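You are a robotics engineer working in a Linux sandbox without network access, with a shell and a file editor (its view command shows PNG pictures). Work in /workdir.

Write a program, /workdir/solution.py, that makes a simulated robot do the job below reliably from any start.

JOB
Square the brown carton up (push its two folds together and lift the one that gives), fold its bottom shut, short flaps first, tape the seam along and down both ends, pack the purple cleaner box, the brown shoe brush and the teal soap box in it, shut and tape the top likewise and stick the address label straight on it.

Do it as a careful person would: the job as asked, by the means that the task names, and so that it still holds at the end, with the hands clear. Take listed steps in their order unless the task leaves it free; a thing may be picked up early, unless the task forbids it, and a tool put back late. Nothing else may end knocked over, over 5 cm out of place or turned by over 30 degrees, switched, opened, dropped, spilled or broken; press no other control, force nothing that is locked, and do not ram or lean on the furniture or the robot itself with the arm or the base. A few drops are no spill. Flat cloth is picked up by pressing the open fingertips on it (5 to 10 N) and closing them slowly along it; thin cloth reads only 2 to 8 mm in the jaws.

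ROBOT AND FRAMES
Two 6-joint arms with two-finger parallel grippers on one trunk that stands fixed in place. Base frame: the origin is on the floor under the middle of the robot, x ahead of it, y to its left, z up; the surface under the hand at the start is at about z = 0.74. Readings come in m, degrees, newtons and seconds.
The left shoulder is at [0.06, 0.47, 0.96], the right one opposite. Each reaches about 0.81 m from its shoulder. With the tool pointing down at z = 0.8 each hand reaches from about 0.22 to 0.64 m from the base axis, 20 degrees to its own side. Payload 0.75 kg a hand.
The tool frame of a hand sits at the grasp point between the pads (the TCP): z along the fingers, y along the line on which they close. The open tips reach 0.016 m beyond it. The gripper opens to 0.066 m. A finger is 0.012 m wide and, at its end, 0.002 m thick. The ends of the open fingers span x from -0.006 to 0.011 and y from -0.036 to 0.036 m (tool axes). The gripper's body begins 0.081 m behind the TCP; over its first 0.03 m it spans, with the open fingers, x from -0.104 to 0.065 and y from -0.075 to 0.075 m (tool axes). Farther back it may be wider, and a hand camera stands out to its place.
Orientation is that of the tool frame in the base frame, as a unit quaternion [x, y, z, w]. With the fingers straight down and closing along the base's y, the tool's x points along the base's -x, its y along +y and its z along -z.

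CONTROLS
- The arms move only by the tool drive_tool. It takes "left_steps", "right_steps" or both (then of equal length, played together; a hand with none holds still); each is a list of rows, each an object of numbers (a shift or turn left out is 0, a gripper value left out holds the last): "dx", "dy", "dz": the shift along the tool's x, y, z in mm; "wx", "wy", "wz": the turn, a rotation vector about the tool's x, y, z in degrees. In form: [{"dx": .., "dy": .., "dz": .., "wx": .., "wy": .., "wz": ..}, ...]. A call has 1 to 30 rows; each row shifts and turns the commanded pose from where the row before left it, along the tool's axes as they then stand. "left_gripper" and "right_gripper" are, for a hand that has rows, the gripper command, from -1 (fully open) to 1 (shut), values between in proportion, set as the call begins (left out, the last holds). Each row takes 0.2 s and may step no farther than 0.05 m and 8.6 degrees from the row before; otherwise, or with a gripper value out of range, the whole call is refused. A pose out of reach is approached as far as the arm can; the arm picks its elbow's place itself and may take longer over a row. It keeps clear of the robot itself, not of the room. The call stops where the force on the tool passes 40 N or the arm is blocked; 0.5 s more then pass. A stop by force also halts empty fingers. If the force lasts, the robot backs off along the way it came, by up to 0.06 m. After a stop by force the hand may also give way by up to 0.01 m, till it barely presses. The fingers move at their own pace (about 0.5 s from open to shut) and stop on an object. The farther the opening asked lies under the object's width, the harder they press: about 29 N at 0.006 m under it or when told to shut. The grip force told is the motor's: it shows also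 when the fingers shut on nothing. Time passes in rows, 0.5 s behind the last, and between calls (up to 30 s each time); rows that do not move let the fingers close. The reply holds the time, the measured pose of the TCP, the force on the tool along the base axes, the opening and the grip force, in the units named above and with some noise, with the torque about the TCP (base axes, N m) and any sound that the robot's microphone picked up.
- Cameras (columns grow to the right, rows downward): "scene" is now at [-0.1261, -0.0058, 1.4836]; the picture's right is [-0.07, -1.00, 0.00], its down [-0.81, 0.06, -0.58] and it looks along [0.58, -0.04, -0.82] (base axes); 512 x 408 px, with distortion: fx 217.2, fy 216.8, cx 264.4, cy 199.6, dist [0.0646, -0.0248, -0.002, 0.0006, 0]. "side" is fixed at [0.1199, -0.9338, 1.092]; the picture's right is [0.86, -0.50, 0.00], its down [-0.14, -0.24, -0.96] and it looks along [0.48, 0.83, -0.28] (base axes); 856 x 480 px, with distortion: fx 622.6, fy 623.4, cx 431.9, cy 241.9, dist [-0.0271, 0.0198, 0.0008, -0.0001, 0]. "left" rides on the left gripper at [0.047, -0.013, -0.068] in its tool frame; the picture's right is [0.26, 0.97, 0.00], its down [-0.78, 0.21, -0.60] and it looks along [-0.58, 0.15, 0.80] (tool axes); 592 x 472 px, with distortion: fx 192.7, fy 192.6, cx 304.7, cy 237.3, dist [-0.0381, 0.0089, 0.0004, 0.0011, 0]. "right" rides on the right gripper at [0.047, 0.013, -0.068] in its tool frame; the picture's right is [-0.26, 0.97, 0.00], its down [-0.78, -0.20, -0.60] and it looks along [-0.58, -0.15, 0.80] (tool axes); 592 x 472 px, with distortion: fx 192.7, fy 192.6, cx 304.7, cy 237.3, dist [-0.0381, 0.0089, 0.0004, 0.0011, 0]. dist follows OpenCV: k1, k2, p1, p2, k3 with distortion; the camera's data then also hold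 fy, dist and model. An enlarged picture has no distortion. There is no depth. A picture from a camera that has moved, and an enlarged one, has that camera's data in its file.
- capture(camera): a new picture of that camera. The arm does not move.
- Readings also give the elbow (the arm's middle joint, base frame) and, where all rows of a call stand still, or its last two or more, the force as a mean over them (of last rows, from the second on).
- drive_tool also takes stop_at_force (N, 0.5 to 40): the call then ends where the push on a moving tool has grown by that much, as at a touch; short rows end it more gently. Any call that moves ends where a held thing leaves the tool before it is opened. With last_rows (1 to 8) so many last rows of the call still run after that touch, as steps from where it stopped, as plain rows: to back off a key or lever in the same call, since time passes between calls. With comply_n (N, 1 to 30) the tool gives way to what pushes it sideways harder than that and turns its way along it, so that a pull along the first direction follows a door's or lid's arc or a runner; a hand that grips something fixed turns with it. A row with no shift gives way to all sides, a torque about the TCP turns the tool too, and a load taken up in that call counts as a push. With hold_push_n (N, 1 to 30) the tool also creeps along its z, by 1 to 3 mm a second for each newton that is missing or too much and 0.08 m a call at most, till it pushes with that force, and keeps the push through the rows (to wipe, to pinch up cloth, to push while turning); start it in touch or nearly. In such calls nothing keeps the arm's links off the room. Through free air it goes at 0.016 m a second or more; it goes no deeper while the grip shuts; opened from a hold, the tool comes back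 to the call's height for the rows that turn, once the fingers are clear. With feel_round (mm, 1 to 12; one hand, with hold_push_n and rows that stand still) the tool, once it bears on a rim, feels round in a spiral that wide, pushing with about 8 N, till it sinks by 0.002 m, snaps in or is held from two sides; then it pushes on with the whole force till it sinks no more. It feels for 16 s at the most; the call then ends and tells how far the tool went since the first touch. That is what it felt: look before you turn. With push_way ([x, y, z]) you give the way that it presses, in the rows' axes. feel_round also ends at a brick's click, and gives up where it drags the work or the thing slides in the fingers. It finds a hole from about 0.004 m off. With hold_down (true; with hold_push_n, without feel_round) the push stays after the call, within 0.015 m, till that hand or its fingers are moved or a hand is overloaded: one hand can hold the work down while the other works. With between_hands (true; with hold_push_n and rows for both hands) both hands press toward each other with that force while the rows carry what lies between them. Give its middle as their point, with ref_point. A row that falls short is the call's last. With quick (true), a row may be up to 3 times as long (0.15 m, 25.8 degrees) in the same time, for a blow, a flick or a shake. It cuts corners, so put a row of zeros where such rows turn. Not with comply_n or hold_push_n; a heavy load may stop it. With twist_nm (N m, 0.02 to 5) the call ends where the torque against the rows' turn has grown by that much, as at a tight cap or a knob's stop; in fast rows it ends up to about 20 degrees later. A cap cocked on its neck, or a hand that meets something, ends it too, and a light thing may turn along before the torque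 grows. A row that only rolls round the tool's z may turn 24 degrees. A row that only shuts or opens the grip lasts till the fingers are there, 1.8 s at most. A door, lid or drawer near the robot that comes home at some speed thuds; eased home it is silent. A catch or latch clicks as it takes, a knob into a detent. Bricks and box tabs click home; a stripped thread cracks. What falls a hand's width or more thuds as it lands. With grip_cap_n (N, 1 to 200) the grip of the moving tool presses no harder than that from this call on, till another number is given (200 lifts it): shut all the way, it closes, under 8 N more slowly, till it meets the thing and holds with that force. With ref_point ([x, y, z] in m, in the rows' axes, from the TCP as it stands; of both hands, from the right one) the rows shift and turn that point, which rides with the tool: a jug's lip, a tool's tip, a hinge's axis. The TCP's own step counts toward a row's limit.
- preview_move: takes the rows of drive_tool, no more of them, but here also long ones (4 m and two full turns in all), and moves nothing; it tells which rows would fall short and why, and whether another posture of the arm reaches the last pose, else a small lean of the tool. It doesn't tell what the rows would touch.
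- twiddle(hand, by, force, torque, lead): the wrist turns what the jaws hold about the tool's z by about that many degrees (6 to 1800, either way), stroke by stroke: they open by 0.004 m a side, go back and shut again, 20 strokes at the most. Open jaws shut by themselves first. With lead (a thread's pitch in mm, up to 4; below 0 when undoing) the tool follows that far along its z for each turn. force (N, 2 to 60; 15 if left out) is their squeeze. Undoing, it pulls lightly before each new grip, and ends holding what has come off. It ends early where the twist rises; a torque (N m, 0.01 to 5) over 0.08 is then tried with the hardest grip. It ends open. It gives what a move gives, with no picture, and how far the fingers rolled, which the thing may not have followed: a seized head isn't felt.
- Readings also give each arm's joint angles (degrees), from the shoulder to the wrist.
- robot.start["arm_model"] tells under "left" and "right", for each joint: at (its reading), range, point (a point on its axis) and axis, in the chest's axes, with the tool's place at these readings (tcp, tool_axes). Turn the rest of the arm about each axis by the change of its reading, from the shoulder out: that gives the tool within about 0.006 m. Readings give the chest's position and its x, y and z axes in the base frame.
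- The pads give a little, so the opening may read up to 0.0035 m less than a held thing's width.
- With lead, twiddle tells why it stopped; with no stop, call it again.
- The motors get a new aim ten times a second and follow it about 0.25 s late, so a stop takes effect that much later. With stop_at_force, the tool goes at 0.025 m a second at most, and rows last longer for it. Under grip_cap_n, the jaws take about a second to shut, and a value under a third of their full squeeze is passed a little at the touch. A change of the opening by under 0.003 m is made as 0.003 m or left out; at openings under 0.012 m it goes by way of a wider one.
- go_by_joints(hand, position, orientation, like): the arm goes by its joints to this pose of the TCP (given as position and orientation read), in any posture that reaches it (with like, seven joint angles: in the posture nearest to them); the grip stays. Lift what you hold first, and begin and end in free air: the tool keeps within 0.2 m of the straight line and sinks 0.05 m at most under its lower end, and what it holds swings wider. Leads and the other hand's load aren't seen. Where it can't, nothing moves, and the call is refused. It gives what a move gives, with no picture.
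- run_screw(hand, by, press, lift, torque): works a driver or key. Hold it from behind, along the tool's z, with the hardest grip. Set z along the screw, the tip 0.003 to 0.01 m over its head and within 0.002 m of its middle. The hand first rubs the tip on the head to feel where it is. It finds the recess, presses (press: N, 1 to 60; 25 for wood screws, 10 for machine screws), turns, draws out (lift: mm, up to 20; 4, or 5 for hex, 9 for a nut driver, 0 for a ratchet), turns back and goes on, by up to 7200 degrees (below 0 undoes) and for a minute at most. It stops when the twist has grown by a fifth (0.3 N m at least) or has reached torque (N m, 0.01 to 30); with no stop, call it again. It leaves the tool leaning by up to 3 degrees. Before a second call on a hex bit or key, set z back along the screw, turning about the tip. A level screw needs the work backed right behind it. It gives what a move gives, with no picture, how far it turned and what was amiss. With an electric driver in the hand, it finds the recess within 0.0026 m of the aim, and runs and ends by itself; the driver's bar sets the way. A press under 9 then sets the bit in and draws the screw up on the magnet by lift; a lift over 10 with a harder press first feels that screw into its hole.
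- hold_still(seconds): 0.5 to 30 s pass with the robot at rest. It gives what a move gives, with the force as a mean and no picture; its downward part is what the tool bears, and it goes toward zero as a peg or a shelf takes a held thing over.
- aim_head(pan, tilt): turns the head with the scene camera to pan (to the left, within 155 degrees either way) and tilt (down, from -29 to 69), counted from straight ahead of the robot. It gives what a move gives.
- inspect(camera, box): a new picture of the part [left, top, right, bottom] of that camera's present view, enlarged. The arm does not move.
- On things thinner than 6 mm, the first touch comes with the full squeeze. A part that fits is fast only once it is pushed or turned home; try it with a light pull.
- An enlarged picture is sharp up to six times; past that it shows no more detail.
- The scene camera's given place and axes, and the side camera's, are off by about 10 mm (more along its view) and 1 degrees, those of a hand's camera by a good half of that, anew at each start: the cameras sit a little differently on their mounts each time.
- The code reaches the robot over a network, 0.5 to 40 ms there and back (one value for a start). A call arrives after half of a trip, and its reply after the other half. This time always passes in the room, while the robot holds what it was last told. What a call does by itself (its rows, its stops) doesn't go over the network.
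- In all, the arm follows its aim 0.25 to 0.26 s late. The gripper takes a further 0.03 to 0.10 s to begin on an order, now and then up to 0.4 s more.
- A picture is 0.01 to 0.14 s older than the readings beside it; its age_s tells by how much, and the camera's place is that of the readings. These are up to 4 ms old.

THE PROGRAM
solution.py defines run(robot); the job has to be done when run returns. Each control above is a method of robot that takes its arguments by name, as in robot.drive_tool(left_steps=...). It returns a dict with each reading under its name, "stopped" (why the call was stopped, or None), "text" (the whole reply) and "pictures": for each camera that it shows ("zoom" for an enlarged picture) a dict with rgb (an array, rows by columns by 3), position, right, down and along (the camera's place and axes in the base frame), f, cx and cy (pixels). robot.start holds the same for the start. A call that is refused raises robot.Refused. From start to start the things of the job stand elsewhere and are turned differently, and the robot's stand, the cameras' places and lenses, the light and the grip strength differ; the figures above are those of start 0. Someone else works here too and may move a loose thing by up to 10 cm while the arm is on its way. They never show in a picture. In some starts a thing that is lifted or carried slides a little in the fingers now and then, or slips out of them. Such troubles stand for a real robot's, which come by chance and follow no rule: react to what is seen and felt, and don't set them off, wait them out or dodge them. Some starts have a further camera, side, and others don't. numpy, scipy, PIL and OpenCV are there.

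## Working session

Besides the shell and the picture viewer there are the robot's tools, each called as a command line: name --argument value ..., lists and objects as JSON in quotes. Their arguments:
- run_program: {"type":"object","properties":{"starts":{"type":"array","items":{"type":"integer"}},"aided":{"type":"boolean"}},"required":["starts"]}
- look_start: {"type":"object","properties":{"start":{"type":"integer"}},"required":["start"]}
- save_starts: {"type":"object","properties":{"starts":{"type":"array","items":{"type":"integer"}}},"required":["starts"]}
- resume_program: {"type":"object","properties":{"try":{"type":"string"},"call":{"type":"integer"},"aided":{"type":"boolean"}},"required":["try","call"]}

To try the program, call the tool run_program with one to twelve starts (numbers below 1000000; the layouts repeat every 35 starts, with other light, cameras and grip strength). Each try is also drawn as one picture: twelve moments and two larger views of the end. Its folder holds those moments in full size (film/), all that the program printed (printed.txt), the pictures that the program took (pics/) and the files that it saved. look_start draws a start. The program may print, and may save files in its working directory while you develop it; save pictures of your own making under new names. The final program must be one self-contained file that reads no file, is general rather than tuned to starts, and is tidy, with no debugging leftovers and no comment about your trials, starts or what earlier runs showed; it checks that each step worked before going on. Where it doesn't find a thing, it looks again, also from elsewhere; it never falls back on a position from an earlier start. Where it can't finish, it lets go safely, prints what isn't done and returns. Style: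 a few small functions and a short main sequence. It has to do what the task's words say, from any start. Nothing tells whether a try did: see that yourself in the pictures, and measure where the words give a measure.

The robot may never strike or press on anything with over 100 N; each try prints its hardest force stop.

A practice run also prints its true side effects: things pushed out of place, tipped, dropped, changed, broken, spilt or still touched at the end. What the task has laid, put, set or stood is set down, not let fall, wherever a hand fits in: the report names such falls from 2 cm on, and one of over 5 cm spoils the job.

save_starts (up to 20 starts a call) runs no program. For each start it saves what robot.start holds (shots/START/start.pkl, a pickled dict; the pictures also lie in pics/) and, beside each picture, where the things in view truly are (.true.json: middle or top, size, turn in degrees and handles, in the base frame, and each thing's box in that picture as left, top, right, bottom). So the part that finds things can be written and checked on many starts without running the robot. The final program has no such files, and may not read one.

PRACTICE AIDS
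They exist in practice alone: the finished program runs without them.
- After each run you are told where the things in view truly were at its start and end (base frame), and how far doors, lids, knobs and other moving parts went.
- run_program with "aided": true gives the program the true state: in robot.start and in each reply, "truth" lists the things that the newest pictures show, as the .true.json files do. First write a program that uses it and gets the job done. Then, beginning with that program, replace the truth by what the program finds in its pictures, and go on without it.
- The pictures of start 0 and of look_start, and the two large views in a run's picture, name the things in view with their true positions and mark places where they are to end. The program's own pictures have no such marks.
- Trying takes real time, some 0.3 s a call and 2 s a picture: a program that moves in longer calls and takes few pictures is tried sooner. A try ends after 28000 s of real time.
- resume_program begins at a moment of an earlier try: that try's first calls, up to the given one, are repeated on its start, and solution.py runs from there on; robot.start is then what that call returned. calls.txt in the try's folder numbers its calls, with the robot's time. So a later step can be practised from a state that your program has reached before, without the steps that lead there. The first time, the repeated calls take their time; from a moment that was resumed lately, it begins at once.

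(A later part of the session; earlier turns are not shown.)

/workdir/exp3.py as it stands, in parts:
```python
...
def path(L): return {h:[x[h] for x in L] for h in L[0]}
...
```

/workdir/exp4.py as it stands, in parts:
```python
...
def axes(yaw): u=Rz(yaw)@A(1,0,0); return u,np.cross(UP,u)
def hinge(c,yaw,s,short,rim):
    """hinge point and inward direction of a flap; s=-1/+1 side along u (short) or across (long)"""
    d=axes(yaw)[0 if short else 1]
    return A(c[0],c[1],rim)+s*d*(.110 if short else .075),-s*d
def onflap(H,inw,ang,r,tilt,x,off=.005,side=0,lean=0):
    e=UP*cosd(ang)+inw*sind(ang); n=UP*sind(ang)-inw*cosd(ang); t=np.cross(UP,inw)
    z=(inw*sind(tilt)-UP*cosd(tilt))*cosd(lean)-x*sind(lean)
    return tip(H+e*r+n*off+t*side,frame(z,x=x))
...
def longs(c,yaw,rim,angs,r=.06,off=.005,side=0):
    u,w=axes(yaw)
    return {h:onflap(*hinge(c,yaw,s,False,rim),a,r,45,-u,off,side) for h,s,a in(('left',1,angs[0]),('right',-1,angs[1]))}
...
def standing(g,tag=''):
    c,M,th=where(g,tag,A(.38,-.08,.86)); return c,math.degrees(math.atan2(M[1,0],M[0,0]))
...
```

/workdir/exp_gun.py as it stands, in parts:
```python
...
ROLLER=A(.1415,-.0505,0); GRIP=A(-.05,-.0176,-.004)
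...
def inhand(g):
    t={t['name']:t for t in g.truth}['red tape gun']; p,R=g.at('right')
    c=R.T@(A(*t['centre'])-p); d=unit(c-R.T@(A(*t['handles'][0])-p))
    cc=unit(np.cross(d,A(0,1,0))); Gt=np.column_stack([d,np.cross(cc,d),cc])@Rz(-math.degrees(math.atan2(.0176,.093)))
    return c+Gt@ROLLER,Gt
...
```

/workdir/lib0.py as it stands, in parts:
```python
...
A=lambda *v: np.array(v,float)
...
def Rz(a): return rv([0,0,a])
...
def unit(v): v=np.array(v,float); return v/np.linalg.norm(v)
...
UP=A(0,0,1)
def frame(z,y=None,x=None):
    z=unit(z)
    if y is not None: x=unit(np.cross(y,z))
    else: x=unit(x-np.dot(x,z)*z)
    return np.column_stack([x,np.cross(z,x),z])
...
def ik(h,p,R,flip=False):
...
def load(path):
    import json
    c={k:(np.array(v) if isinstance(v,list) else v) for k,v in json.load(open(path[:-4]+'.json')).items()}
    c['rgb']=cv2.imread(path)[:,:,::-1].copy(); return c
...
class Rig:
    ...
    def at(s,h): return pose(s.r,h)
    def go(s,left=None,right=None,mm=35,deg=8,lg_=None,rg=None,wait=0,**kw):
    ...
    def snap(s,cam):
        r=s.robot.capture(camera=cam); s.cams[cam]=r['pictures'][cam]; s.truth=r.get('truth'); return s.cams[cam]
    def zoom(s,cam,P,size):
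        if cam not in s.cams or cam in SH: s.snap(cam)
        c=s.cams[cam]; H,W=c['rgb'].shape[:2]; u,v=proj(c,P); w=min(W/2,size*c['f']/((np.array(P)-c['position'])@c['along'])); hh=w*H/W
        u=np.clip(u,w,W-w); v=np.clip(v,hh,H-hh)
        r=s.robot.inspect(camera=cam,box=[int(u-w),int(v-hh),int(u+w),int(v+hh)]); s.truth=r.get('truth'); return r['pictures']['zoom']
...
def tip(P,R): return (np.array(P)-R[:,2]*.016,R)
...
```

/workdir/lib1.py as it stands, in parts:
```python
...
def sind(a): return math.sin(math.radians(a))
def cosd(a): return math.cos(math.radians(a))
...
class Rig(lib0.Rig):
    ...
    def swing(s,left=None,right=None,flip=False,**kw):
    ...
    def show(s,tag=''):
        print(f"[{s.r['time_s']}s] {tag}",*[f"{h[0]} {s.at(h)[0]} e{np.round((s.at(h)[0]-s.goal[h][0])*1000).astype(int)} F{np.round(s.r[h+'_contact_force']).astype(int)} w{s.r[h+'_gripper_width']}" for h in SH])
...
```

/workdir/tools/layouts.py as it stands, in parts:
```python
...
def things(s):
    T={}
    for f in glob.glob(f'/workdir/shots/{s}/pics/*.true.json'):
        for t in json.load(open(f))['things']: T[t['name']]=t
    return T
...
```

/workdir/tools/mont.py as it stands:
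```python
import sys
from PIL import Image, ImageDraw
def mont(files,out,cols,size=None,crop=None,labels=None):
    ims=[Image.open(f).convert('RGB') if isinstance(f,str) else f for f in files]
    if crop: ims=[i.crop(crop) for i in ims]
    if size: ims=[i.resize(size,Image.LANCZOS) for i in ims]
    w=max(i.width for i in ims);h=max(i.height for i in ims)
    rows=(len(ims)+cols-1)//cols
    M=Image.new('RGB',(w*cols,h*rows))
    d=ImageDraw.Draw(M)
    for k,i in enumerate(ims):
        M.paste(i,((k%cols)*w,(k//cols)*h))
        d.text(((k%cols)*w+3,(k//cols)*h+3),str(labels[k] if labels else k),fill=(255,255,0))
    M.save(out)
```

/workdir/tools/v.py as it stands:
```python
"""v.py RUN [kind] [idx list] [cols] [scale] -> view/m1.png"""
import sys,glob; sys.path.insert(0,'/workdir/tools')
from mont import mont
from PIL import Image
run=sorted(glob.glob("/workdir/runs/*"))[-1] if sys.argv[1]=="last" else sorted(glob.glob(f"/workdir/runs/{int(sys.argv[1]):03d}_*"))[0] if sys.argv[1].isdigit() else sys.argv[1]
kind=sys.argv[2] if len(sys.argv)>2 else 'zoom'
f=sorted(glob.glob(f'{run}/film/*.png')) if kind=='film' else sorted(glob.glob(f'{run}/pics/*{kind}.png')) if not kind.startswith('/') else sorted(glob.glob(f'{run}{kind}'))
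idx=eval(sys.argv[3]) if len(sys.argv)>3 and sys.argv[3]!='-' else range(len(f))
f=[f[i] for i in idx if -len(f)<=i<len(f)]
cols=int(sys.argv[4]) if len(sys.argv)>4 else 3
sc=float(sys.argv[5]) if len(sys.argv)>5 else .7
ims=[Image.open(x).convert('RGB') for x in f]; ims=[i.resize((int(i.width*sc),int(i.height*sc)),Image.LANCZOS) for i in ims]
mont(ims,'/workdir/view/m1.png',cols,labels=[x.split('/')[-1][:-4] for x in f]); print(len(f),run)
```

resume_program --try "035_start5" --call 109 --aided true

```text
start 5: the program ran to its end; ended at 172 s after 21 calls; force stops 1, the hardest at 40 N; side effects: pk carton back is still touched; pk carton back bottom is still touched; pk carton front bottom is still touched; picture: runs/036_start5/film.png
truly, at the start (base frame, m): brown carton middle [0.474, -0.001, 0.742], turned -88.0 degrees; purple cleaner box middle [0.288, 0.168, 0.761], turned -93.0 degrees; brown carton inside top [0.434, -0.002, 0.818], turned -88.0 degrees; brown shoe brush middle [0.436, 0.203, 0.756], turned -80.0 degrees; teal soap box middle [0.297, 0.042, 0.754], turned -168.0 degrees; address label middle [0.595, 0.175, 0.815], turned -94.0 degrees; brown carton front bottom flap middle [0.39, -0.003, 0.742], turned to 0.0 degrees (shut 90.0, open 0.0); brown carton back bottom flap middle [0.394, -0.153, 0.751], turned to 0.0 degrees (shut 90.0, open 0.0); brown carton left bottom flap middle [0.393, 0.032, 0.748], turned to 0.0 degrees (shut 90.0, open 0.0); brown carton left wall middle [0.473, 0.034, 0.748], turned to 2.0 degrees (shut 90.0, open 0.0); brown carton back wall middle [0.478, -0.151, 0.751], turned to 178.0 degrees (shut 90.0, open 0.0); label feeder middle [0.633, 0.172, 0.777], turned -94.0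 degrees; brown carton left top flap middle [0.553, 0.036, 0.748], turned to 0.0 degrees (shut 90.0, open 0.0); brown carton front top flap middle [0.557, 0.001, 0.742], turned to 0.0 degrees (shut 90.0, open 0.0); brown carton back top flap middle [0.561, -0.149, 0.751], turned to 0.0 degrees (shut 90.0, open 0.0); folded teal t-shirt middle [0.428, 0.513, 0.771], turned -89.0 degrees
truly, at the end (base frame, m): brown carton middle [0.334, -0.243, 0.861], turned -16.0 degrees; purple cleaner box middle [0.309, 0.352, 0.761], turned 179.0 degrees; brown carton inside top [0.354, -0.169, 0.901], turned -16.0 degrees; brown shoe brush middle [0.449, 0.349, 0.756], turned 1.0 degrees; teal soap box middle [0.568, 0.348, 0.754], turned -179.0 degrees; address label middle [0.595, 0.175, 0.815], turned -94.0 degrees; brown carton back bottom flap middle [0.376, -0.095, 0.945], turned to -0.9 degrees (shut 90.0, open 0.0); brown carton back wall middle [0.376, -0.096, 0.861], turned to 90.5 degrees (shut 90.0, open 0.0); brown carton front bottom flap middle [0.335, -0.237, 0.945], turned to 9.1 degrees (shut 90.0, open 0.0); brown carton left bottom flap middle [0.283, -0.149, 0.913], turned to 75.3 degrees (shut 90.0, open 0.0); brown carton right bottom flap middle [0.428, -0.19, 0.916], turned to 70.5 degrees (shut 90.0, open 0.0); brown carton back top flap middle [0.375, -0.099, 0.778], turned to 5.1 degrees (shut 90.0, open 0.0); brown carton right wall middle [0.463, -0.2, 0.861], turned to 89.5 degrees (shut 90.0, open 0.0); brown carton left wall middle [0.247, -0.139, 0.861], turned to 89.5 degrees (shut 90.0, open 0.0); brown carton right top flap middle [0.462, -0.2, 0.781], turned to 0.3 degrees (shut 90.0, open 0.0); brown carton left top flap middle [0.247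, -0.139, 0.781], turned to 0.0 degrees (shut 90.0, open 0.0)
truly, parts that move: brown carton front bottom flap turns from 90 (shut) to 0 (open) degrees: 0 at the start, -1.4 to 9.1 on the way, 9.1 at the end; brown carton back bottom flap turns from 90 (shut) to 0 (open) degrees: 0 at the start, -4 to 5.9 on the way, -0.9 at the end; brown carton left bottom flap turns from 90 (shut) to 0 (open) degrees: 0 at the start, -2.1 to 126.6 on the way, 75.3 at the end; brown carton left wall turns from 90 (shut) to 0 (open) degrees: 2 at the start, 2 to 90.3 on the way, 89.5 at the end; brown carton back wall turns from 90 (shut) to 0 (open) degrees: 178 at the start, 89.7 to 178 on the way, 90.5 at the end; brown carton left top flap turns from 90 (shut) to 0 (open) degrees: 0 at the start, 0 to 0 on the way, 0 at the end; brown carton front top flap turns from 90 (shut) to 0 (open) degrees: 0 at the start, 0 to 5.2 on the way, 1.2 at the end; brown carton back top flap turns from 90 (shut) to 0 (open) degrees: 0 at the start, -1 to 5.1 on the way, 5.1 at the end
state from /workdir/runs/035_start5/rig.pkl
[146.1s] start c [ 0.37  -0.118  0.861] u [ 0.945 -0.328  0.   ] v [-0.    -0.001 -1.   ] th 87.4 | bb-1 fb-1 ft0 lb75 lt0 rb70 rt0
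[155.4s] pre c [ 0.37  -0.118  0.861] u [ 0.945 -0.327  0.001] v [ 0.001 -0.001 -1.   ] th 87.4 | bb-1 bt2 fb-1 ft0 lb75 rb70 rt0
[157.2s]  l [ 0.405 -0.019  0.975] e[ 0 -1  0] F[-11  12  -1] w0.0 r [ 0.361 -0.152  0.909] e[ 3 -1  2] F[2 2 8] w0.0651
[157.2s] wedged c [ 0.37  -0.118  0.861] u [ 0.944 -0.329  0.001] v [ 0.001 -0.001 -1.   ] th 87.4 | bb-1 bt2 fb-1 ft0 lb80 rb100 rt0
[158.6s]  l [ 0.398 -0.048  0.975] e[ 5  4 -2] F[-13  19   0] w0.0 r [ 0.361 -0.153  0.908] e[ 3 -2  1] F[ 1 -1  6] w0.0655
[158.6s] 20 c [ 0.364 -0.126  0.864] u [ 0.958 -0.287 -0.001] v [ 0.008  0.03  -1.   ] th 87.4 | bb6 bt2 fb-1 ft0 lb80 rb103 rt0
[160.1s]  l [ 0.393 -0.075  0.952] e[11  9 -1] F[-12  23  -1] w0.0 r [ 0.361 -0.155  0.907] e[ 3 -3  0] F[ 1 -2  6] w0.0655
[160.1s] 60 c [ 0.353 -0.151  0.869] u [ 0.965 -0.261 -0.   ] v [ 0.03   0.111 -0.993] th 87.3 | bb2 bt1 fb-1 ft5 lb80 rb109 rt0
[161.5s]  l [ 0.388 -0.089  0.922] e[ 9  5 -1] F[6 1 5] w0.0 r [ 0.361 -0.155  0.906] e[ 3 -4 -1] F[ 0 -3  5] w0.0655
[161.5s] 90 c [ 0.347 -0.175  0.861] u [ 0.972 -0.237  0.001] v [ 0.001  0.    -1.   ] th 87.4 | bb-4 bt-1 fb-1 ft2 lb76 rb104 rt0
[169.7s] pre c [ 0.347 -0.181  0.861] u [ 0.977 -0.214  0.001] v [ 0.001 -0.    -1.   ] th 88.4 | bb-1 bt-1 fb4 ft1 lb75 rb70 rt0
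   STOP stopped in row 10 (right hand): the force on the tool passed its limit at 40 N (the readings are from after the stop); the commanded pose is now the measured one
HALT stopped in row 10 (right hand): the force on the tool passed its limit at 40 N (the readings are from after the stop); the commanded pose is now the measured one
```

```bash
cd /workdir; python tools/v.py last zoom "[1,2,3]" 3 .8; ls runs/036_start5/pics | tail -20
```

```text
3 /workdir/runs/036_start5
137_scene.json
137_scene.png
138_zoom.json
138_zoom.png
144_zoom.json
144_zoom.png
146_zoom.json
146_zoom.png
148_zoom.json
148_zoom.png
150_zoom.json
150_zoom.png
152_zoom.json
152_zoom.png
158_zoom.json
158_zoom.png
```

View /workdir/view/m1.png

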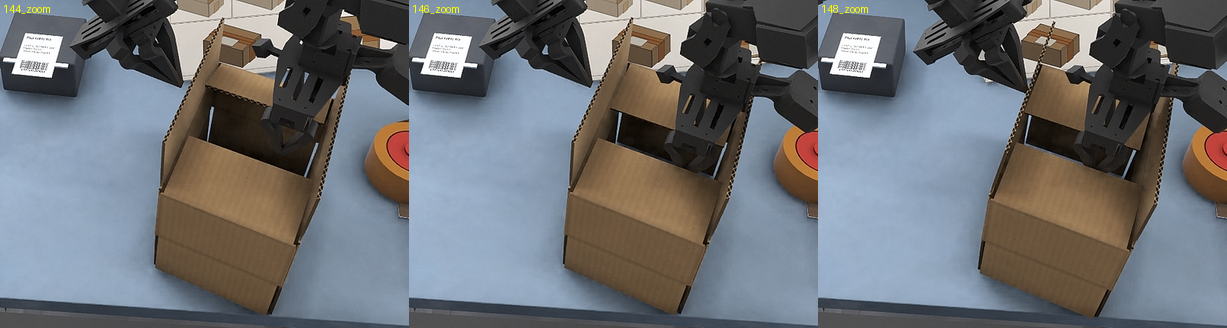

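```bash
cd /workdir
cat >> exp4.py <<'E'
def crease(c,yaw,rim,ang,up=0,out=0):
    u,w=axes(yaw); P={}
    for h,s in(('left',-1),('right',1)):
        H,inw=hinge(c,yaw,s,True,rim); t=np.interp(ang,[0,90,152],[40,35,27]); r=np.interp(ang,[0,90],[.052,.042]); off=np.interp(ang,[100,152],[.005,0])
        p,R=onflap(H,inw,ang,r,t,-w,off); P[h]=(p-.033*(inw*cosd(t)+UP*sind(t))+UP*up-inw*out,R)
    return P
def fold_shorts(g,rim):
    c,yaw=standing(g,'start'); S=lambda a,**k:crease(c,yaw,rim,a,**k)
    g.go(**{h:(g.goal[h][0]+A(0,s*.05,.0),None) for h,s in(('left',1),('right',-1))},lg_=-1,rg=-1)
    g.swing(**S(-15,up=.06,out=.02)); g.go(**S(-15),settle=1); standing(g,'pre')
    g.go(**path([S(a) for a in np.linspace(0,152,9)]),mm=15); g.show('in'); standing(g,'in')
    g.r=g.robot.hold_still(seconds=9)
    g.go(**path([S(a) for a in (130,100)]+[S(90,up=.03),S(90,up=.14,out=.04)]),mm=30); standing(g,'off')
def turn2(g,to,yaw2):
    c,yaw=standing(g,'start')
    def P(c,yaw,up=0):
        u,w=axes(yaw); return {h:tip(A(c[0],c[1],Z+.121+.096+up)+s*(w*.077-u*.05),frame(-UP*cosd(a)+u*sind(a),x=s*u)) for h,s,a in(('left',1,25),('right',-1,0))}
    g.swing(**P(c,yaw,.06),lg_=gap(.04),rg=gap(.04),settle=1); g.go(**P(c,yaw),mm=20); g.go(lg_=1,rg=1,wait=3); standing(g,'pinched')
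    g.go(**path([P(c[:2]+(np.array(to)-c[:2])*k,yaw+(yaw2-yaw)*k,.02) for k in np.linspace(0,1,8)]),mm=25); standing(g,'turned')
    g.go(**P(to,yaw2,.002),mm=6); g.go(lg_=gap(.04),rg=gap(.04),wait=2); g.go(**P(to,yaw2,.06),mm=25)
def fold_longs(g,rim):
    c,yaw=standing(g,'start'); u,w=axes(yaw)
    L=lambda a,**k:longs(c,yaw,rim+.004,(a,a),**k)
    g.go(**{h:(g.goal[h][0]+s*w*.05,None) for h,s in(('left',1),('right',-1))},lg_=1,rg=1)
    g.swing(**L(-30,r=.15)); g.go(**L(-18),settle=1); standing(g,'pre')
    for a in (20,60,90): g.go(**path([L(x) for x in(a-15,a)]),mm=12); g.show(); standing(g,str(a))
    g.go(**L(108),mm=8); g.r=g.robot.hold_still(seconds=8); g.show(); standing(g,'held')
    g.go(**path([L(70),L(30,r=.09)])); standing(g,'off')
E
cat > solution.py <<'E'
import sys
sys.path.insert(0,'/workdir')
from exp4 import *
@guard
def run(robot):
    g=Rig(robot); fold_shorts(g,Z+.163); turn2(g,(.38,-.08),-22); fold_longs(g,Z+.163)
E
python - <<'E'
from exp4 import *
for a in(-15,90,152): print(a,[ik(h,*P) for h,P in crease(A(.409,-.012),-89,.903,a).items()])
for c,yaw in(((.409,-.012),-89),((.38,-.08),-22)):
  u,w=axes(yaw)
  print([ik(h,*tip(A(c[0],c[1],Z+.121+.096+.06)+s*(w*.077-u*.05),frame(-UP*cosd(a)+u*sind(a),x=s*u))) for h,s,a in(('left',1,25),('right',-1,0))])
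E
```

```text
-15 [array([ 28.874,  13.469, 104.684,  46.749,  49.93 ,   2.481]), array([ 25.068,  13.173, 105.122,  46.846,  53.563,  -2.109])]
90 [array([37.316, 22.982, 96.297, 39.777, 44.7  , 13.355]), array([34.126, 21.708, 98.4  , 41.061, 46.995,  7.823])]
152 [array([37.438, 25.288, 97.439, 30.781, 44.016, 18.504]), array([34.258, 24.049, 99.566, 32.143, 45.524, 12.595])]
[array([ 38.707,  44.965,  28.989,  18.974,  89.487, 132.322]), array([ 56.137,  27.506,  55.861,   0.   ,  96.633, 145.137])]
[array([  62.898,   24.323,   64.887,  -16.902,   72.126, -136.539]), array([41.621, 18.394, 70.213,  0.   , 91.393, 63.621])]
```

```bash
cd /workdir; sed -i 's/frame(-UP\*cosd(a)+u\*sind(a),x=s\*u)/frame(-UP*cosd(a)+u*sind(a),x=-s*u)/' exp4.py
```

```text
(no output)
```

resume_program --try "033_start5" --call 88 --aided true

```text
start 5: the program ran to its end; ended at 166 s after 33 calls; force stops 1, the hardest at 40 N; side effects: pk carton back bottom is still touched; pk carton front bottom is still touched; picture: runs/037_start5/film.png
truly, at the start (base frame, m): brown carton middle [0.474, -0.001, 0.742], turned -88.0 degrees; purple cleaner box middle [0.288, 0.168, 0.761], turned -93.0 degrees; brown carton inside top [0.434, -0.002, 0.818], turned -88.0 degrees; brown shoe brush middle [0.436, 0.203, 0.756], turned -80.0 degrees; teal soap box middle [0.297, 0.042, 0.754], turned -168.0 degrees; address label middle [0.595, 0.175, 0.815], turned -94.0 degrees; brown carton front bottom flap middle [0.39, -0.003, 0.742], turned to 0.0 degrees (shut 90.0, open 0.0); brown carton back bottom flap middle [0.394, -0.153, 0.751], turned to 0.0 degrees (shut 90.0, open 0.0); brown carton left bottom flap middle [0.393, 0.032, 0.748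], turned to 0.0 degrees (shut 90.0, open 0.0); brown carton left wall middle [0.473, 0.034, 0.748], turned to 2.0 degrees (shut 90.0, open 0.0); brown carton back wall middle [0.478, -0.151, 0.751], turned to 178.0 degrees (shut 90.0, open 0.0); label feeder middle [0.633, 0.172, 0.777], turned -94.0 degrees; brown carton left top flap middle [0.553, 0.036, 0.748], turned to 0.0 degrees (shut 90.0, open 0.0); brown carton front top flap middle [0.557, 0.001, 0.742], turned to 0.0 degrees (shut 90.0, open 0.0); brown carton back top flap middle [0.561, -0.149, 0.751], turned to 0.0 degrees (shut 90.0, open 0.0); folded teal t-shirt middle [0.428, 0.513, 0.771], turned -89.0 degrees
truly, at the end (base frame, m): brown carton middle [0.358, -0.136, 0.861], turned -32.0 degrees; purple cleaner box middle [0.309, 0.352, 0.761], turned 179.0 degrees; brown carton inside top [0.399, -0.071, 0.901], turned -32.0 degrees; brown shoe brush middle [0.449, 0.349, 0.756], turned 1.0 degrees; teal soap box middle [0.568, 0.348, 0.754], turned -179.0 degrees; address label middle [0.595, 0.175, 0.815], turned -94.0 degrees; brown carton front bottom flap middle [0.362, -0.129, 0.944], turned to 12.0 degrees (shut 90.0, open 0.0); brown carton back bottom flap middle [0.435, -0.011, 0.945], turned to 10.7 degrees (shut 90.0, open 0.0); brown carton back wall middle [0.439, -0.006, 0.861], turned to 89.9 degrees (shut 90.0, open 0.0); brown carton right bottom flap middle [0.461, -0.11, 0.899], turned to 95.8 degrees (shut 90.0, open 0.0); brown carton left bottom flap middle [0.335, -0.031, 0.912], turned to 76.7 degrees (shut 90.0, open 0.0); brown carton right wall middle [0.493, -0.13, 0.861], turned to 90.2 degrees (shut 90.0, open 0.0); brown carton left wall middle [0.304, -0.011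, 0.861], turned to 90.2 degrees (shut 90.0, open 0.0); brown carton front top flap middle [0.357, -0.137, 0.778], turned to -1.6 degrees (shut 90.0, open 0.0); brown carton back top flap middle [0.438, -0.006, 0.778], turned to 1.2 degrees (shut 90.0, open 0.0); brown carton right top flap middle [0.493, -0.13, 0.782], turned to 0.3 degrees (shut 90.0, open 0.0)
truly, parts that move: brown carton front bottom flap turns from 90 (shut) to 0 (open) degrees: 0 at the start, -1.1 to 13.1 on the way, 12 at the end; brown carton back bottom flap turns from 90 (shut) to 0 (open) degrees: 0 at the start, -1.1 to 11.4 on the way, 10.7 at the end; brown carton left bottom flap turns from 90 (shut) to 0 (open) degrees: 0 at the start, -1 to 128 on the way, 76.7 at the end; brown carton left wall turns from 90 (shut) to 0 (open) degrees: 2 at the start, 2 to 92.2 on the way, 90.2 at the end; brown carton back wall turns from 90 (shut) to 0 (open) degrees: 178 at the start, 87.8 to 178 on the way, 89.9 at the end; brown carton left top flap turns from 90 (shut) to 0 (open) degrees: 0 at the start, 0 to 0 on the way, 0 at the end; brown carton front top flap turns from 90 (shut) to 0 (open) degrees: 0 at the start, -1.6 to 1.8 on the way, -1.6 at the end; brown carton back top flap turns from 90 (shut) to 0 (open) degrees: 0 at the start, 0 to 4 on the way, 1.2 at the end
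state from /workdir/runs/033_start5/rig.pkl
[114.0s] start c [ 0.409 -0.012  0.861] u [ 0.03 -1.   -0.  ] v [-0.001  0.    -1.   ] th 90.3 | bb-1 fb-0 ft0 lb-1 lt0 rb1 rt0
[119.0s] pre c [ 0.409 -0.012  0.861] u [ 0.03 -1.   -0.  ] v [-0.001  0.    -1.   ] th 90.3 | bb-1 fb-0 ft0 lb-1 lt0 rb1 rt0
[121.8s] in l [0.403 0.108 0.877] e[-1 -6 12] F[  9 -14  -2] w0.0661 r [ 0.412 -0.133  0.866] e[-1  6  1] F[2 4 8] w0.0661
[121.8s] in c [ 0.405 -0.007  0.861] u [ 0.014 -1.    -0.   ] v [-0.001  0.    -1.   ] th 87.7 | bb-1 fb-0 ft2 lb127 lt0 rb154 rt0
[133.5s] off c [ 0.407 -0.014  0.861] u [-0.015 -1.    -0.   ] v [ 0.001  0.    -1.   ] th 87.5 | bb-1 bt-0 fb-0 lb77 lt0 rb96 rt0
[133.5s] start c [ 0.407 -0.014  0.861] u [-0.015 -1.    -0.   ] v [ 0.001  0.    -1.   ] th 87.5 | bb-1 bt-0 fb-0 lb77 lt0 rb96 rt0
[142.1s] pinched c [ 0.41  -0.014  0.862] u [-0.013 -1.     0.001] v [ 0.002 -0.001 -1.   ] th 87.7 | bb0 bt0 fb1 ft1 lb77 rb96 rt0
[145.7s] turned c [ 0.372 -0.087  0.878] u [ 0.915 -0.401 -0.031] v [-0.06  -0.06  -0.996] th 91.6 | bb3 bt0 fb-1 ft1 lb76 rb96 rt0
[151.0s] start c [ 0.374 -0.09   0.861] u [ 0.917 -0.398  0.001] v [ 0.001 -0.    -1.   ] th 92.1 | bb1 bt1 fb1 ft1 lb76 rb96 rt0
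[162.8s] pre c [ 0.374 -0.09   0.861] u [ 0.917 -0.398  0.001] v [ 0.001 -0.    -1.   ] th 92.1 | bb1 bt1 fb1 ft1 lb76 rb96 rt0
[164.6s]  l [ 0.415 -0.015  0.976] e[13 11 -1] F[-12  23   0] w0.0 r [ 0.348 -0.159  0.977] e[ 2 -4  0] F[-12 -19   2] w0.0
[164.6s] 20 c [ 0.376 -0.086  0.861] u [ 0.914 -0.407  0.001] v [ 0.001 -0.001 -1.   ] th 90.1 | bb11 bt2 fb13 ft-0 lb77 rb96 rt0
   STOP stopped in row 5 (right hand): the force on the tool passed its limit at 40 N (the readings are from after the stop); the commanded pose is now the measured one
HALT stopped in row 5 (right hand): the force on the tool passed its limit at 40 N (the readings are from after the stop); the commanded pose is now the measured one
```

```bash
cd /workdir; python tools/v.py last zoom "[1,2,3]" 3 .8
```

```text
3 /workdir/runs/037_start5
```

View /workdir/view/m1.png

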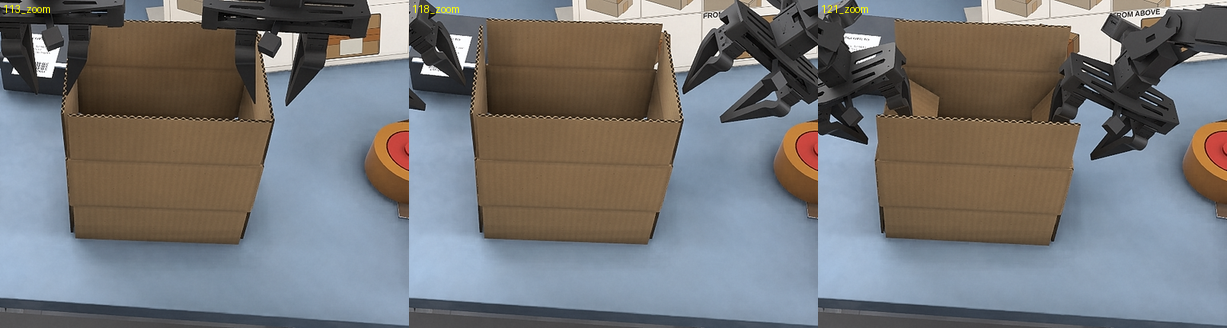

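```bash
cd /workdir; python - <<'E'
s=open('exp4.py').read()
s=s.replace("r=np.interp(ang,[0,90],[.052,.042]); off=np.interp(ang,[100,152],[.005,0])","r=np.interp(ang,[0,90,120,152],[.052,.042,.045,.054]); off=np.interp(ang,[60,120,152],[.005,-.003,-.014])")
open('exp4.py','w').write(s)
E
```

```text
(no output)
```

resume_program --try "033_start5" --call 88 --aided true

```text
start 5: the program ran to its end; ended at 180 s after 41 calls; force stops 0; side effects: none; picture: runs/038_start5/film.png
truly, at the start (base frame, m): brown carton middle [0.474, -0.001, 0.742], turned -88.0 degrees; purple cleaner box middle [0.288, 0.168, 0.761], turned -93.0 degrees; brown carton inside top [0.434, -0.002, 0.818], turned -88.0 degrees; brown shoe brush middle [0.436, 0.203, 0.756], turned -80.0 degrees; teal soap box middle [0.297, 0.042, 0.754], turned -168.0 degrees; address label middle [0.595, 0.175, 0.815], turned -94.0 degrees; brown carton front bottom flap middle [0.39, -0.003, 0.742], turned to 0.0 degrees (shut 90.0, open 0.0); brown carton back bottom flap middle [0.394, -0.153, 0.751], turned to 0.0 degrees (shut 90.0, open 0.0); brown carton left bottom flap middle [0.393, 0.032, 0.748], turned to 0.0 degrees (shut 90.0, open 0.0); brown carton left wall middle [0.473, 0.034, 0.748], turned to 2.0 degrees (shut 90.0, open 0.0); brown carton back wall middle [0.478, -0.151, 0.751], turned to 178.0 degrees (shut 90.0, open 0.0); label feeder middle [0.633, 0.172, 0.777], turned -94.0 degrees; brown carton left top flap middle [0.553, 0.036, 0.748], turned to 0.0 degrees (shut 90.0, open 0.0); brown carton front top flap middle [0.557, 0.001, 0.742], turned to 0.0 degrees (shut 90.0, open 0.0); brown carton back top flap middle [0.561, -0.149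, 0.751], turned to 0.0 degrees (shut 90.0, open 0.0); folded teal t-shirt middle [0.428, 0.513, 0.771], turned -89.0 degrees
truly, at the end (base frame, m): brown carton middle [0.346, -0.158, 0.861], turned -24.0 degrees; purple cleaner box middle [0.309, 0.352, 0.761], turned 179.0 degrees; brown carton inside top [0.377, -0.088, 0.901], turned -24.0 degrees; brown shoe brush middle [0.449, 0.349, 0.756], turned 1.0 degrees; teal soap box middle [0.568, 0.348, 0.754], turned -179.0 degrees; address label middle [0.595, 0.175, 0.815], turned -94.0 degrees; brown carton front bottom flap middle [0.359, -0.13, 0.93], turned to 53.0 degrees (shut 90.0, open 0.0); brown carton back bottom flap middle [0.391, -0.043, 0.93], turned to 52.9 degrees (shut 90.0, open 0.0); brown carton right bottom flap middle [0.442, -0.118, 0.899], turned to 96.1 degrees (shut 90.0, open 0.0); brown carton left bottom flap middle [0.307, -0.056, 0.9], turned to 95.5 degrees (shut 90.0, open 0.0); brown carton back wall middle [0.403, -0.015, 0.861], turned to 87.9 degrees (shut 90.0, open 0.0); brown carton right wall middle [0.477, -0.131, 0.861], turned to 92.1 degrees (shut 90.0, open 0.0); brown carton left wall middle [0.272, -0.042, 0.861], turned to 92.1 degrees (shut 90.0, open 0.0); brown carton front top flap middle [0.347, -0.157, 0.778], turned to 1.6 degrees (shut 90.0, open 0.0); brown carton back top flap middle [0.403, -0.015, 0.778], turned to 0.2 degrees (shut 90.0, open 0.0); brown carton right top flap middle [0.477, -0.132, 0.782], turned to 0.3 degrees (shut 90.0, open 0.0)
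truly, parts that move: brown carton front bottom flap turns from 90 (shut) to 0 (open) degrees: 0 at the start, -0.3 to 90.5 on the way, 53 at the end; brown carton back bottom flap turns from 90 (shut) to 0 (open) degrees: 0 at the start, -1.1 to 90.5 on the way, 52.9 at the end; brown carton left bottom flap turns from 90 (shut) to 0 (open) degrees: 0 at the start, -1 to 158.2 on the way, 95.5 at the end; brown carton left wall turns from 90 (shut) to 0 (open) degrees: 2 at the start, 2 to 92.4 on the way, 92.1 at the end; brown carton back wall turns from 90 (shut) to 0 (open) degrees: 178 at the start, 87.6 to 178 on the way, 87.9 at the end; brown carton left top flap turns from 90 (shut) to 0 (open) degrees: 0 at the start, 0 to 0 on the way, 0 at the end; brown carton front top flap turns from 90 (shut) to 0 (open) degrees: 0 at the start, -0.4 to 1.9 on the way, 1.6 at the end; brown carton back top flap turns from 90 (shut) to 0 (open) degrees: 0 at the start, 0 to 4.7 on the way, 0.2 at the end
state from /workdir/runs/033_start5/rig.pkl
[114.0s] start c [ 0.409 -0.012  0.861] u [ 0.03 -1.   -0.  ] v [-0.001  0.    -1.   ] th 90.3 | bb-1 fb-0 ft0 lb-1 lt0 rb1 rt0
[118.8s] pre c [ 0.408 -0.013  0.861] u [ 0.03 -1.    0.  ] v [ 0.001 -0.    -1.   ] th 90.3 | bb-1 bt1 fb-0 lb-1 lt0 rb1 rt0
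[122.6s] in l [0.406 0.117 0.854] e[ 1 -4  6] F[ 4 -5  8] w0.0661 r [ 0.414 -0.136  0.856] e[ 1 10  8] F[ 7 12 13] w0.0661
[122.6s] in c [ 0.408 -0.01   0.861] u [ 0.026 -1.    -0.   ] v [-0.001  0.    -1.   ] th 89.4 | bb-1 bt1 ft2 lb158 lt0 rb159 rt0
[134.5s] off c [ 0.407 -0.016  0.861] u [ 0.023 -1.    -0.   ] v [ 0.002  0.    -1.   ] th 89.3 | bb-1 bt0 fb-0 lb96 lt0 rb96 rt0
[134.5s] start c [ 0.407 -0.016  0.861] u [ 0.023 -1.    -0.   ] v [ 0.002  0.    -1.   ] th 89.3 | bb-1 bt0 fb-0 lb96 lt0 rb96 rt0
[143.0s] pinched c [ 0.409 -0.016  0.861] u [ 0.011 -1.     0.001] v [ 0.001 -0.001 -1.   ] th 90.0 | bb0 bt0 fb0 ft1 lb96 rb96 rt0
[146.6s] turned c [ 0.373 -0.087  0.876] u [ 0.919 -0.395 -0.024] v [-0.042 -0.035 -0.999] th 92.0 | bb1 bt0 fb1 ft1 lb96 rb96 rt0
[151.6s] start c [ 0.375 -0.088  0.861] u [ 0.92  -0.391  0.001] v [ 0.001 -0.    -1.   ] th 92.2 | bb-0 bt1 fb1 ft1 lb96 rb96 rt0
[163.4s] pre c [ 0.375 -0.089  0.861] u [ 0.92  -0.391 -0.001] v [-0.001  0.    -1.   ] th 92.2 | bb-0 bt1 fb1 ft1 lb96 lt0 rb96
[165.2s]  l [ 0.413 -0.015  0.979] e[10  9  2] F[-12  19  -2] w0.0 r [ 0.349 -0.155  0.976] e[ 1 -2  0] F[-10 -15   1] w0.0
[165.2s] 20 c [ 0.377 -0.084  0.861] u [ 0.916 -0.402  0.001] v [ 0.001 -0.001 -1.   ] th 92.3 | bb14 bt2 fb15 ft1 lb96 rb96 rt0
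[166.8s]  l [ 0.401 -0.046  0.957] e[12  9  4] F[-13  21   1] w0.0 r [ 0.363 -0.124  0.955] e[ 2 -2  2] F[-10 -14   4] w0.0
[166.8s] 60 c [ 0.377 -0.084  0.861] u [ 0.916 -0.402  0.001] v [ 0.001 -0.001 -1.   ] th 92.3 | bb50 bt2 fb57 ft1 lb96 rb96 rt0
[168.4s]  l [ 0.396 -0.059  0.931] e[10  5  7] F[ 8 -2  9] w0.0 r [ 0.368 -0.114  0.927] e[ 3 -1  4] F[ 2 -3  9] w0.0
[168.4s] 90 c [ 0.377 -0.085  0.861] u [ 0.915 -0.402  0.001] v [ 0.001 -0.    -1.   ] th 92.0 | bb79 bt2 fb86 ft1 lb96 rb96 rt0
[178.1s]  l [ 0.395 -0.061  0.918] e[ 9  1 14] F[ 4  1 12] w0.0 r [ 0.369 -0.113  0.921] e[ 4  1 16] F[-2 -4 17] w0.0
[178.1s] held c [ 0.378 -0.083  0.861] u [ 0.916 -0.401  0.001] v [ 0.001 -0.001 -1.   ] th 92.2 | bb90 bt3 fb90 ft-0 lb96 rb96 rt0
[179.6s] off c [ 0.374 -0.087  0.861] u [ 0.916 -0.402  0.001] v [ 0.001 -0.    -1.   ] th 92.1 | bb53 bt0 fb53 ft2 lb96 rb96 rt0
```

```bash
cd /workdir
tail -2 runs/038_start5/calls.txt
cat > exp5.py <<'E'
from exp4 import *
from exp_gun import ROLLER,inhand
def gunR(gam,t):
    a=-(UP*cosd(gam)+t*sind(gam)); c=np.cross(UP,t); return np.column_stack([a,np.cross(c,a),c])
def gripR(beta): return frame(A(sind(beta),0,-cosd(beta)),y=A(0,1,0))
def gunrep(g,tag=''):
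    g.snap('right'); ih=inhand(g); p,R=g.at('right'); G=R@ih[1]
    print('   ',tag,'roller',p+R@ih[0],'a',G[:,0],'c',G[:,2],'| in tool',ih[0],'beta %.1f skew %.1f'%(math.degrees(math.atan2(ih[1][2,0],-ih[1][0,0])),math.degrees(math.asin(ih[1][1,0]))))
    return ih
def getgun(g,c,yaw,beta=41,a=-.05):
    G=Rz(yaw); p=A(*c)+G@A(a,-.0176,-.004); R=G@gripR(beta)
    g.go(right=(g.goal['right'][0]+A(0,-.1,.03),None))
    g.swing(right=(p+UP*.12,R),flip=True,rg=gap(.055)); g.go(right=(p+UP*.04,R),settle=1); g.go(right=(p,R),mm=15,settle=1); g.go(rg=1,wait=3); g.show('grip'); gunrep(g)
    g.go(right=(p+UP*.16,R),mm=20); gunrep(g,'lifted')
def holdat(P,G,ih): R=G@ih[1].T; return (P-R@ih[0],R)
def straddle(c,yaw,top,at=-.02,tilt=45):
    u,w=axes(yaw); return tip(A(c[0],c[1],top)+u*at,frame(u*sind(tilt)-UP*cosd(tilt),y=w))
if __name__=='__main__':
    c=A(.374,-.087,.911); u,w=axes(-23.7)
    Gt=gripR(41).T; ih=(Gt@(ROLLER-A(-.05,-.0176,0)),Gt)
    for P,gam in((c+.16*u+UP*.05,0),(c+.126*u-UP*.06,0),(c+.126*u+UP*.012,0),(c+UP*.012,30),(c-.126*u+UP*.012,55),(c-.126*u-UP*.06,55),(c-.126*u-UP*.06,15)):
        print(gam,[ik('right',*holdat(P,gunR(gam,-u),ih),f) for f in(0,1)])
    print(ik('left',*straddle(c,-23.7,.911)),ik('left',*straddle(c,-23.7,.98)))
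    G=Rz(-7); p=A(.424,-.369,.769)+G@A(-.05,-.0176,-.004); R=G@gripR(41)
    print([ik('right',p+UP*z,R,1) for z in(0,.16)])
E
python exp5.py
```

```text
128 179.6 s drive_tool
129 179.6 s inspect
0 [array([ 21.256,  22.313,  54.392,  35.058,  68.402, 132.21 ]), array([  21.256,   22.313,   54.392, -144.942,  -68.402,  -47.79 ])]
0 [array([ 24.4  ,  16.628,  84.234,  43.109,  47.521, 117.219]), array([  24.4  ,   16.628,   84.234, -136.891,  -47.521,  -62.781])]
0 [array([ 24.4  ,  15.552,  71.999,  36.568,  57.778, 127.937]), array([  24.4  ,   15.552,   71.999, -143.432,  -57.778,  -52.063])]
30 [array([  66.175,   -5.786,  104.52 ,  -36.144,   33.599, -172.309]), array([ 66.175,  -5.786, 104.52 , 143.856, -33.599,   7.691])]
55 [array([ 102.424,   12.318,   98.211,  -74.14 ,   66.036, -138.632]), array([102.424,  12.318,  98.211, 105.86 , -66.036,  41.368])]
55 [array([ 102.424,   18.377,  104.465,  -79.85 ,   63.252, -125.351]), array([102.424,  18.377, 104.465, 100.15 , -63.252,  54.649])]
15 [array([  74.017,   -3.178,  110.955,  -35.209,   27.88 , -154.334]), array([ 74.017,  -3.178, 110.955, 144.791, -27.88 ,  25.666])]
[ 72.276  37.1    72.234 -45.982  47.502  73.666] [ 72.276  33.401  65.16  -40.103  55.397  64.267]
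[array([ 30.128,  22.761, 149.76 ,  43.288, -35.277,  -7.818]), array([ 30.128, -15.519, 144.602, 122.888, -28.136, -96.511])]
```

```bash
cd /workdir; python - <<'E'
import pickle
d=pickle.load(open('shots/5/start.pkl','rb'))
m=d['arm_model']['right']
print(m if not isinstance(m,dict) else {k:(v if k!='joints' else [(j['range']) for j in v]) for k,v in m.items()})
import sys; sys.path.insert(0,'tools')
from layouts import things
from lib0 import *
out=[]
for s in range(35):
    T=things(s); t=T.get('red tape gun'); f=T.get('label feeder'); c=T['brown carton']
    if t:
        p=A(*t['centre'])+Rz(t['yaw'])@A(-.05,-.0176,0); az=math.degrees(math.atan2(p[1]+.47,p[0]-.06))
    print(s,'gun',t and (t['centre'][:2],t['yaw'],round(az-t['yaw'])),'feeder',f and (f['centre'][:2],f['yaw']),'carton',c['centre'][:2],c['yaw'])
E
```

```text
{'at': [61.45, 22.97, 0.0, 63.83, 0.12, 93.85, 61.3], 'range': [[-175.0, 175.0], [-104.0, 70.0], [0.0, 0.0], [2.0, 178.0], [-175.0, 175.0], [-105.0, 126.0], [-175.0, 175.0]], 'point': [[0.06, -0.47, -0.048], [0.06, -0.47, 0.0], [0.06, -0.47, 0.0], [0.1422, -0.319, 0.253], [0.2376, -0.1436, 0.2642], [0.2853, -0.0559, 0.2697], [0.2846, -0.0569, 0.165]], 'axis': [[0.0, 0.0, 1.0], [-0.8784, 0.478, 0.0], [0.0, 0.0, 0.0], [-0.8784, 0.478, 0.0], [0.4773, 0.877, 0.0559], [-0.8784, 0.4779, 0.0021], [-0.0073, -0.009, -0.9999]], 'slides': [False, False, False, False, False, False, False], 'tcp': [0.284, -0.0577, 0.07], 'tool_axes': [[-1.0, -0.0018, 0.0065], [-0.0018, 1.0, -0.009], [-0.0065, -0.009, -0.9999]]}
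0 gun ([0.474, -0.584], 11.0, -32) feeder None carton [0.517, -0.204] -77.0
1 gun None feeder ([0.6, 0.183], -77.0) carton [0.447, -0.051] -87.0Traceback (most recent call last):
  File "<stdin>", line 10, in <module>
KeyError: 'brown carton'
```

```bash
cd /workdir; python - <<'E'
s=open('exp5.py').read()
a=s.index('def gripR'); b=s.index('def holdat')
s=s[:a]+'''def gripR(beta): return frame(A(sind(beta),0,-cosd(beta)),y=A(0,-1,0))
def inhand(g):
    t={t['name']:t for t in g.truth}['red tape gun']; p,R=g.at('right')
    c=R.T@(A(*t['centre'])-p); d=unit(c-R.T@(A(*t['handles'][0])-p))
    cc=unit(np.cross(d,A(0,-1,0))); Gt=np.column_stack([d,np.cross(cc,d),cc])@Rz(-math.degrees(math.atan2(.0176,.093)))
    return c+Gt@ROLLER,Gt
def gunrep(g,tag=''):
    g.snap('right'); ih=inhand(g); p,R=g.at('right'); G=R@ih[1]
    print('   ',tag,'roller',p+R@ih[0],'a',G[:,0],'c',G[:,2],'| in tool',ih[0],'beta %.1f skew %.1f'%(math.degrees(math.atan2(ih[1][2,0],ih[1][0,0])),math.degrees(math.asin(ih[1][1,0]))))
    for t in g.truth:
        if 'tape' in t['name'] and t['name']!='red tape gun': print(t)
    return ih
def getgun(g,c,yaw,a=-.05):
    G=Rz(yaw); p=A(*c)+G@A(a,-.0176,-.002); R=G@gripR(0)
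    g.go(right=(g.goal['right'][0]+A(0,-.1,.03),None))
    g.swing(right=(p+UP*.14,R),rg=gap(.055)); g.go(right=(p+UP*.04,R),settle=1); g.go(right=(p,R),mm=15,settle=1); g.go(rg=1,wait=3); g.show('grip'); gunrep(g)
    g.go(right=[(p+UP*.19*sind(b)+G[:,0]*.19*(1-cosd(b)),R) for b in(15,30,45)]+[(p+UP*.22+G[:,0]*.05,R)],mm=20); gunrep(g,'lifted')
'''+s[b:]
open('exp5.py','w').write(s)
E
python exp5.py
cat > solution.py <<'E'
import sys
sys.path.insert(0,'/workdir')
from exp5 import *
@guard
def run(robot):
    g=Rig(robot); c,yaw=standing(g,'start'); u,w=axes(yaw); c[2]=.911
    getgun(g,(.424,-.369,.769),-7); g.zoom('scene',g.at('right')[0],.3); ih=gunrep(g)
    g.swing(right=holdat(c+u*.13-w*.15+UP*.02,gunR(0,-u),ih)); ih=gunrep(g,'upright'); g.zoom('scene',c,.35); g.snap('side')
E
```

```text
0 [array([ 21.256,  22.313,  54.392,  35.058,  68.402, -47.79 ]), array([  21.256,   22.313,   54.392, -144.942,  -68.402,  132.21 ])]
0 [array([ 24.4  ,  16.628,  84.234,  43.109,  47.521, -62.781]), array([  24.4  ,   16.628,   84.234, -136.891,  -47.521,  117.219])]
0 [array([ 24.4  ,  15.552,  71.999,  36.568,  57.778, -52.063]), array([  24.4  ,   15.552,   71.999, -143.432,  -57.778,  127.937])]
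30 [array([ 66.175,  -5.786, 104.52 , -36.144,  33.599,   7.691]), array([  66.175,   -5.786,  104.52 ,  143.856,  -33.599, -172.309])]
55 [array([102.424,  12.318,  98.211, -74.14 ,  66.036,  41.368]), array([ 102.424,   12.318,   98.211,  105.86 ,  -66.036, -138.632])]
55 [array([102.424,  18.377, 104.465, -79.85 ,  63.252,  54.649]), array([ 102.424,   18.377,  104.465,  100.15 ,  -63.252, -125.351])]
15 [array([ 74.017,  -3.178, 110.955, -35.209,  27.88 ,  25.666]), array([  74.017,   -3.178,  110.955,  144.791,  -27.88 , -154.334])]
[ 72.276  37.1    72.234 -45.982  47.502  73.666] [ 72.276  33.401  65.16  -40.103  55.397  64.267]
[array([ 30.128,  22.761, 149.76 ,  43.288, -35.277, 172.182]), array([ 30.128, -15.519, 144.602, 122.888, -28.136,  83.489])]
```

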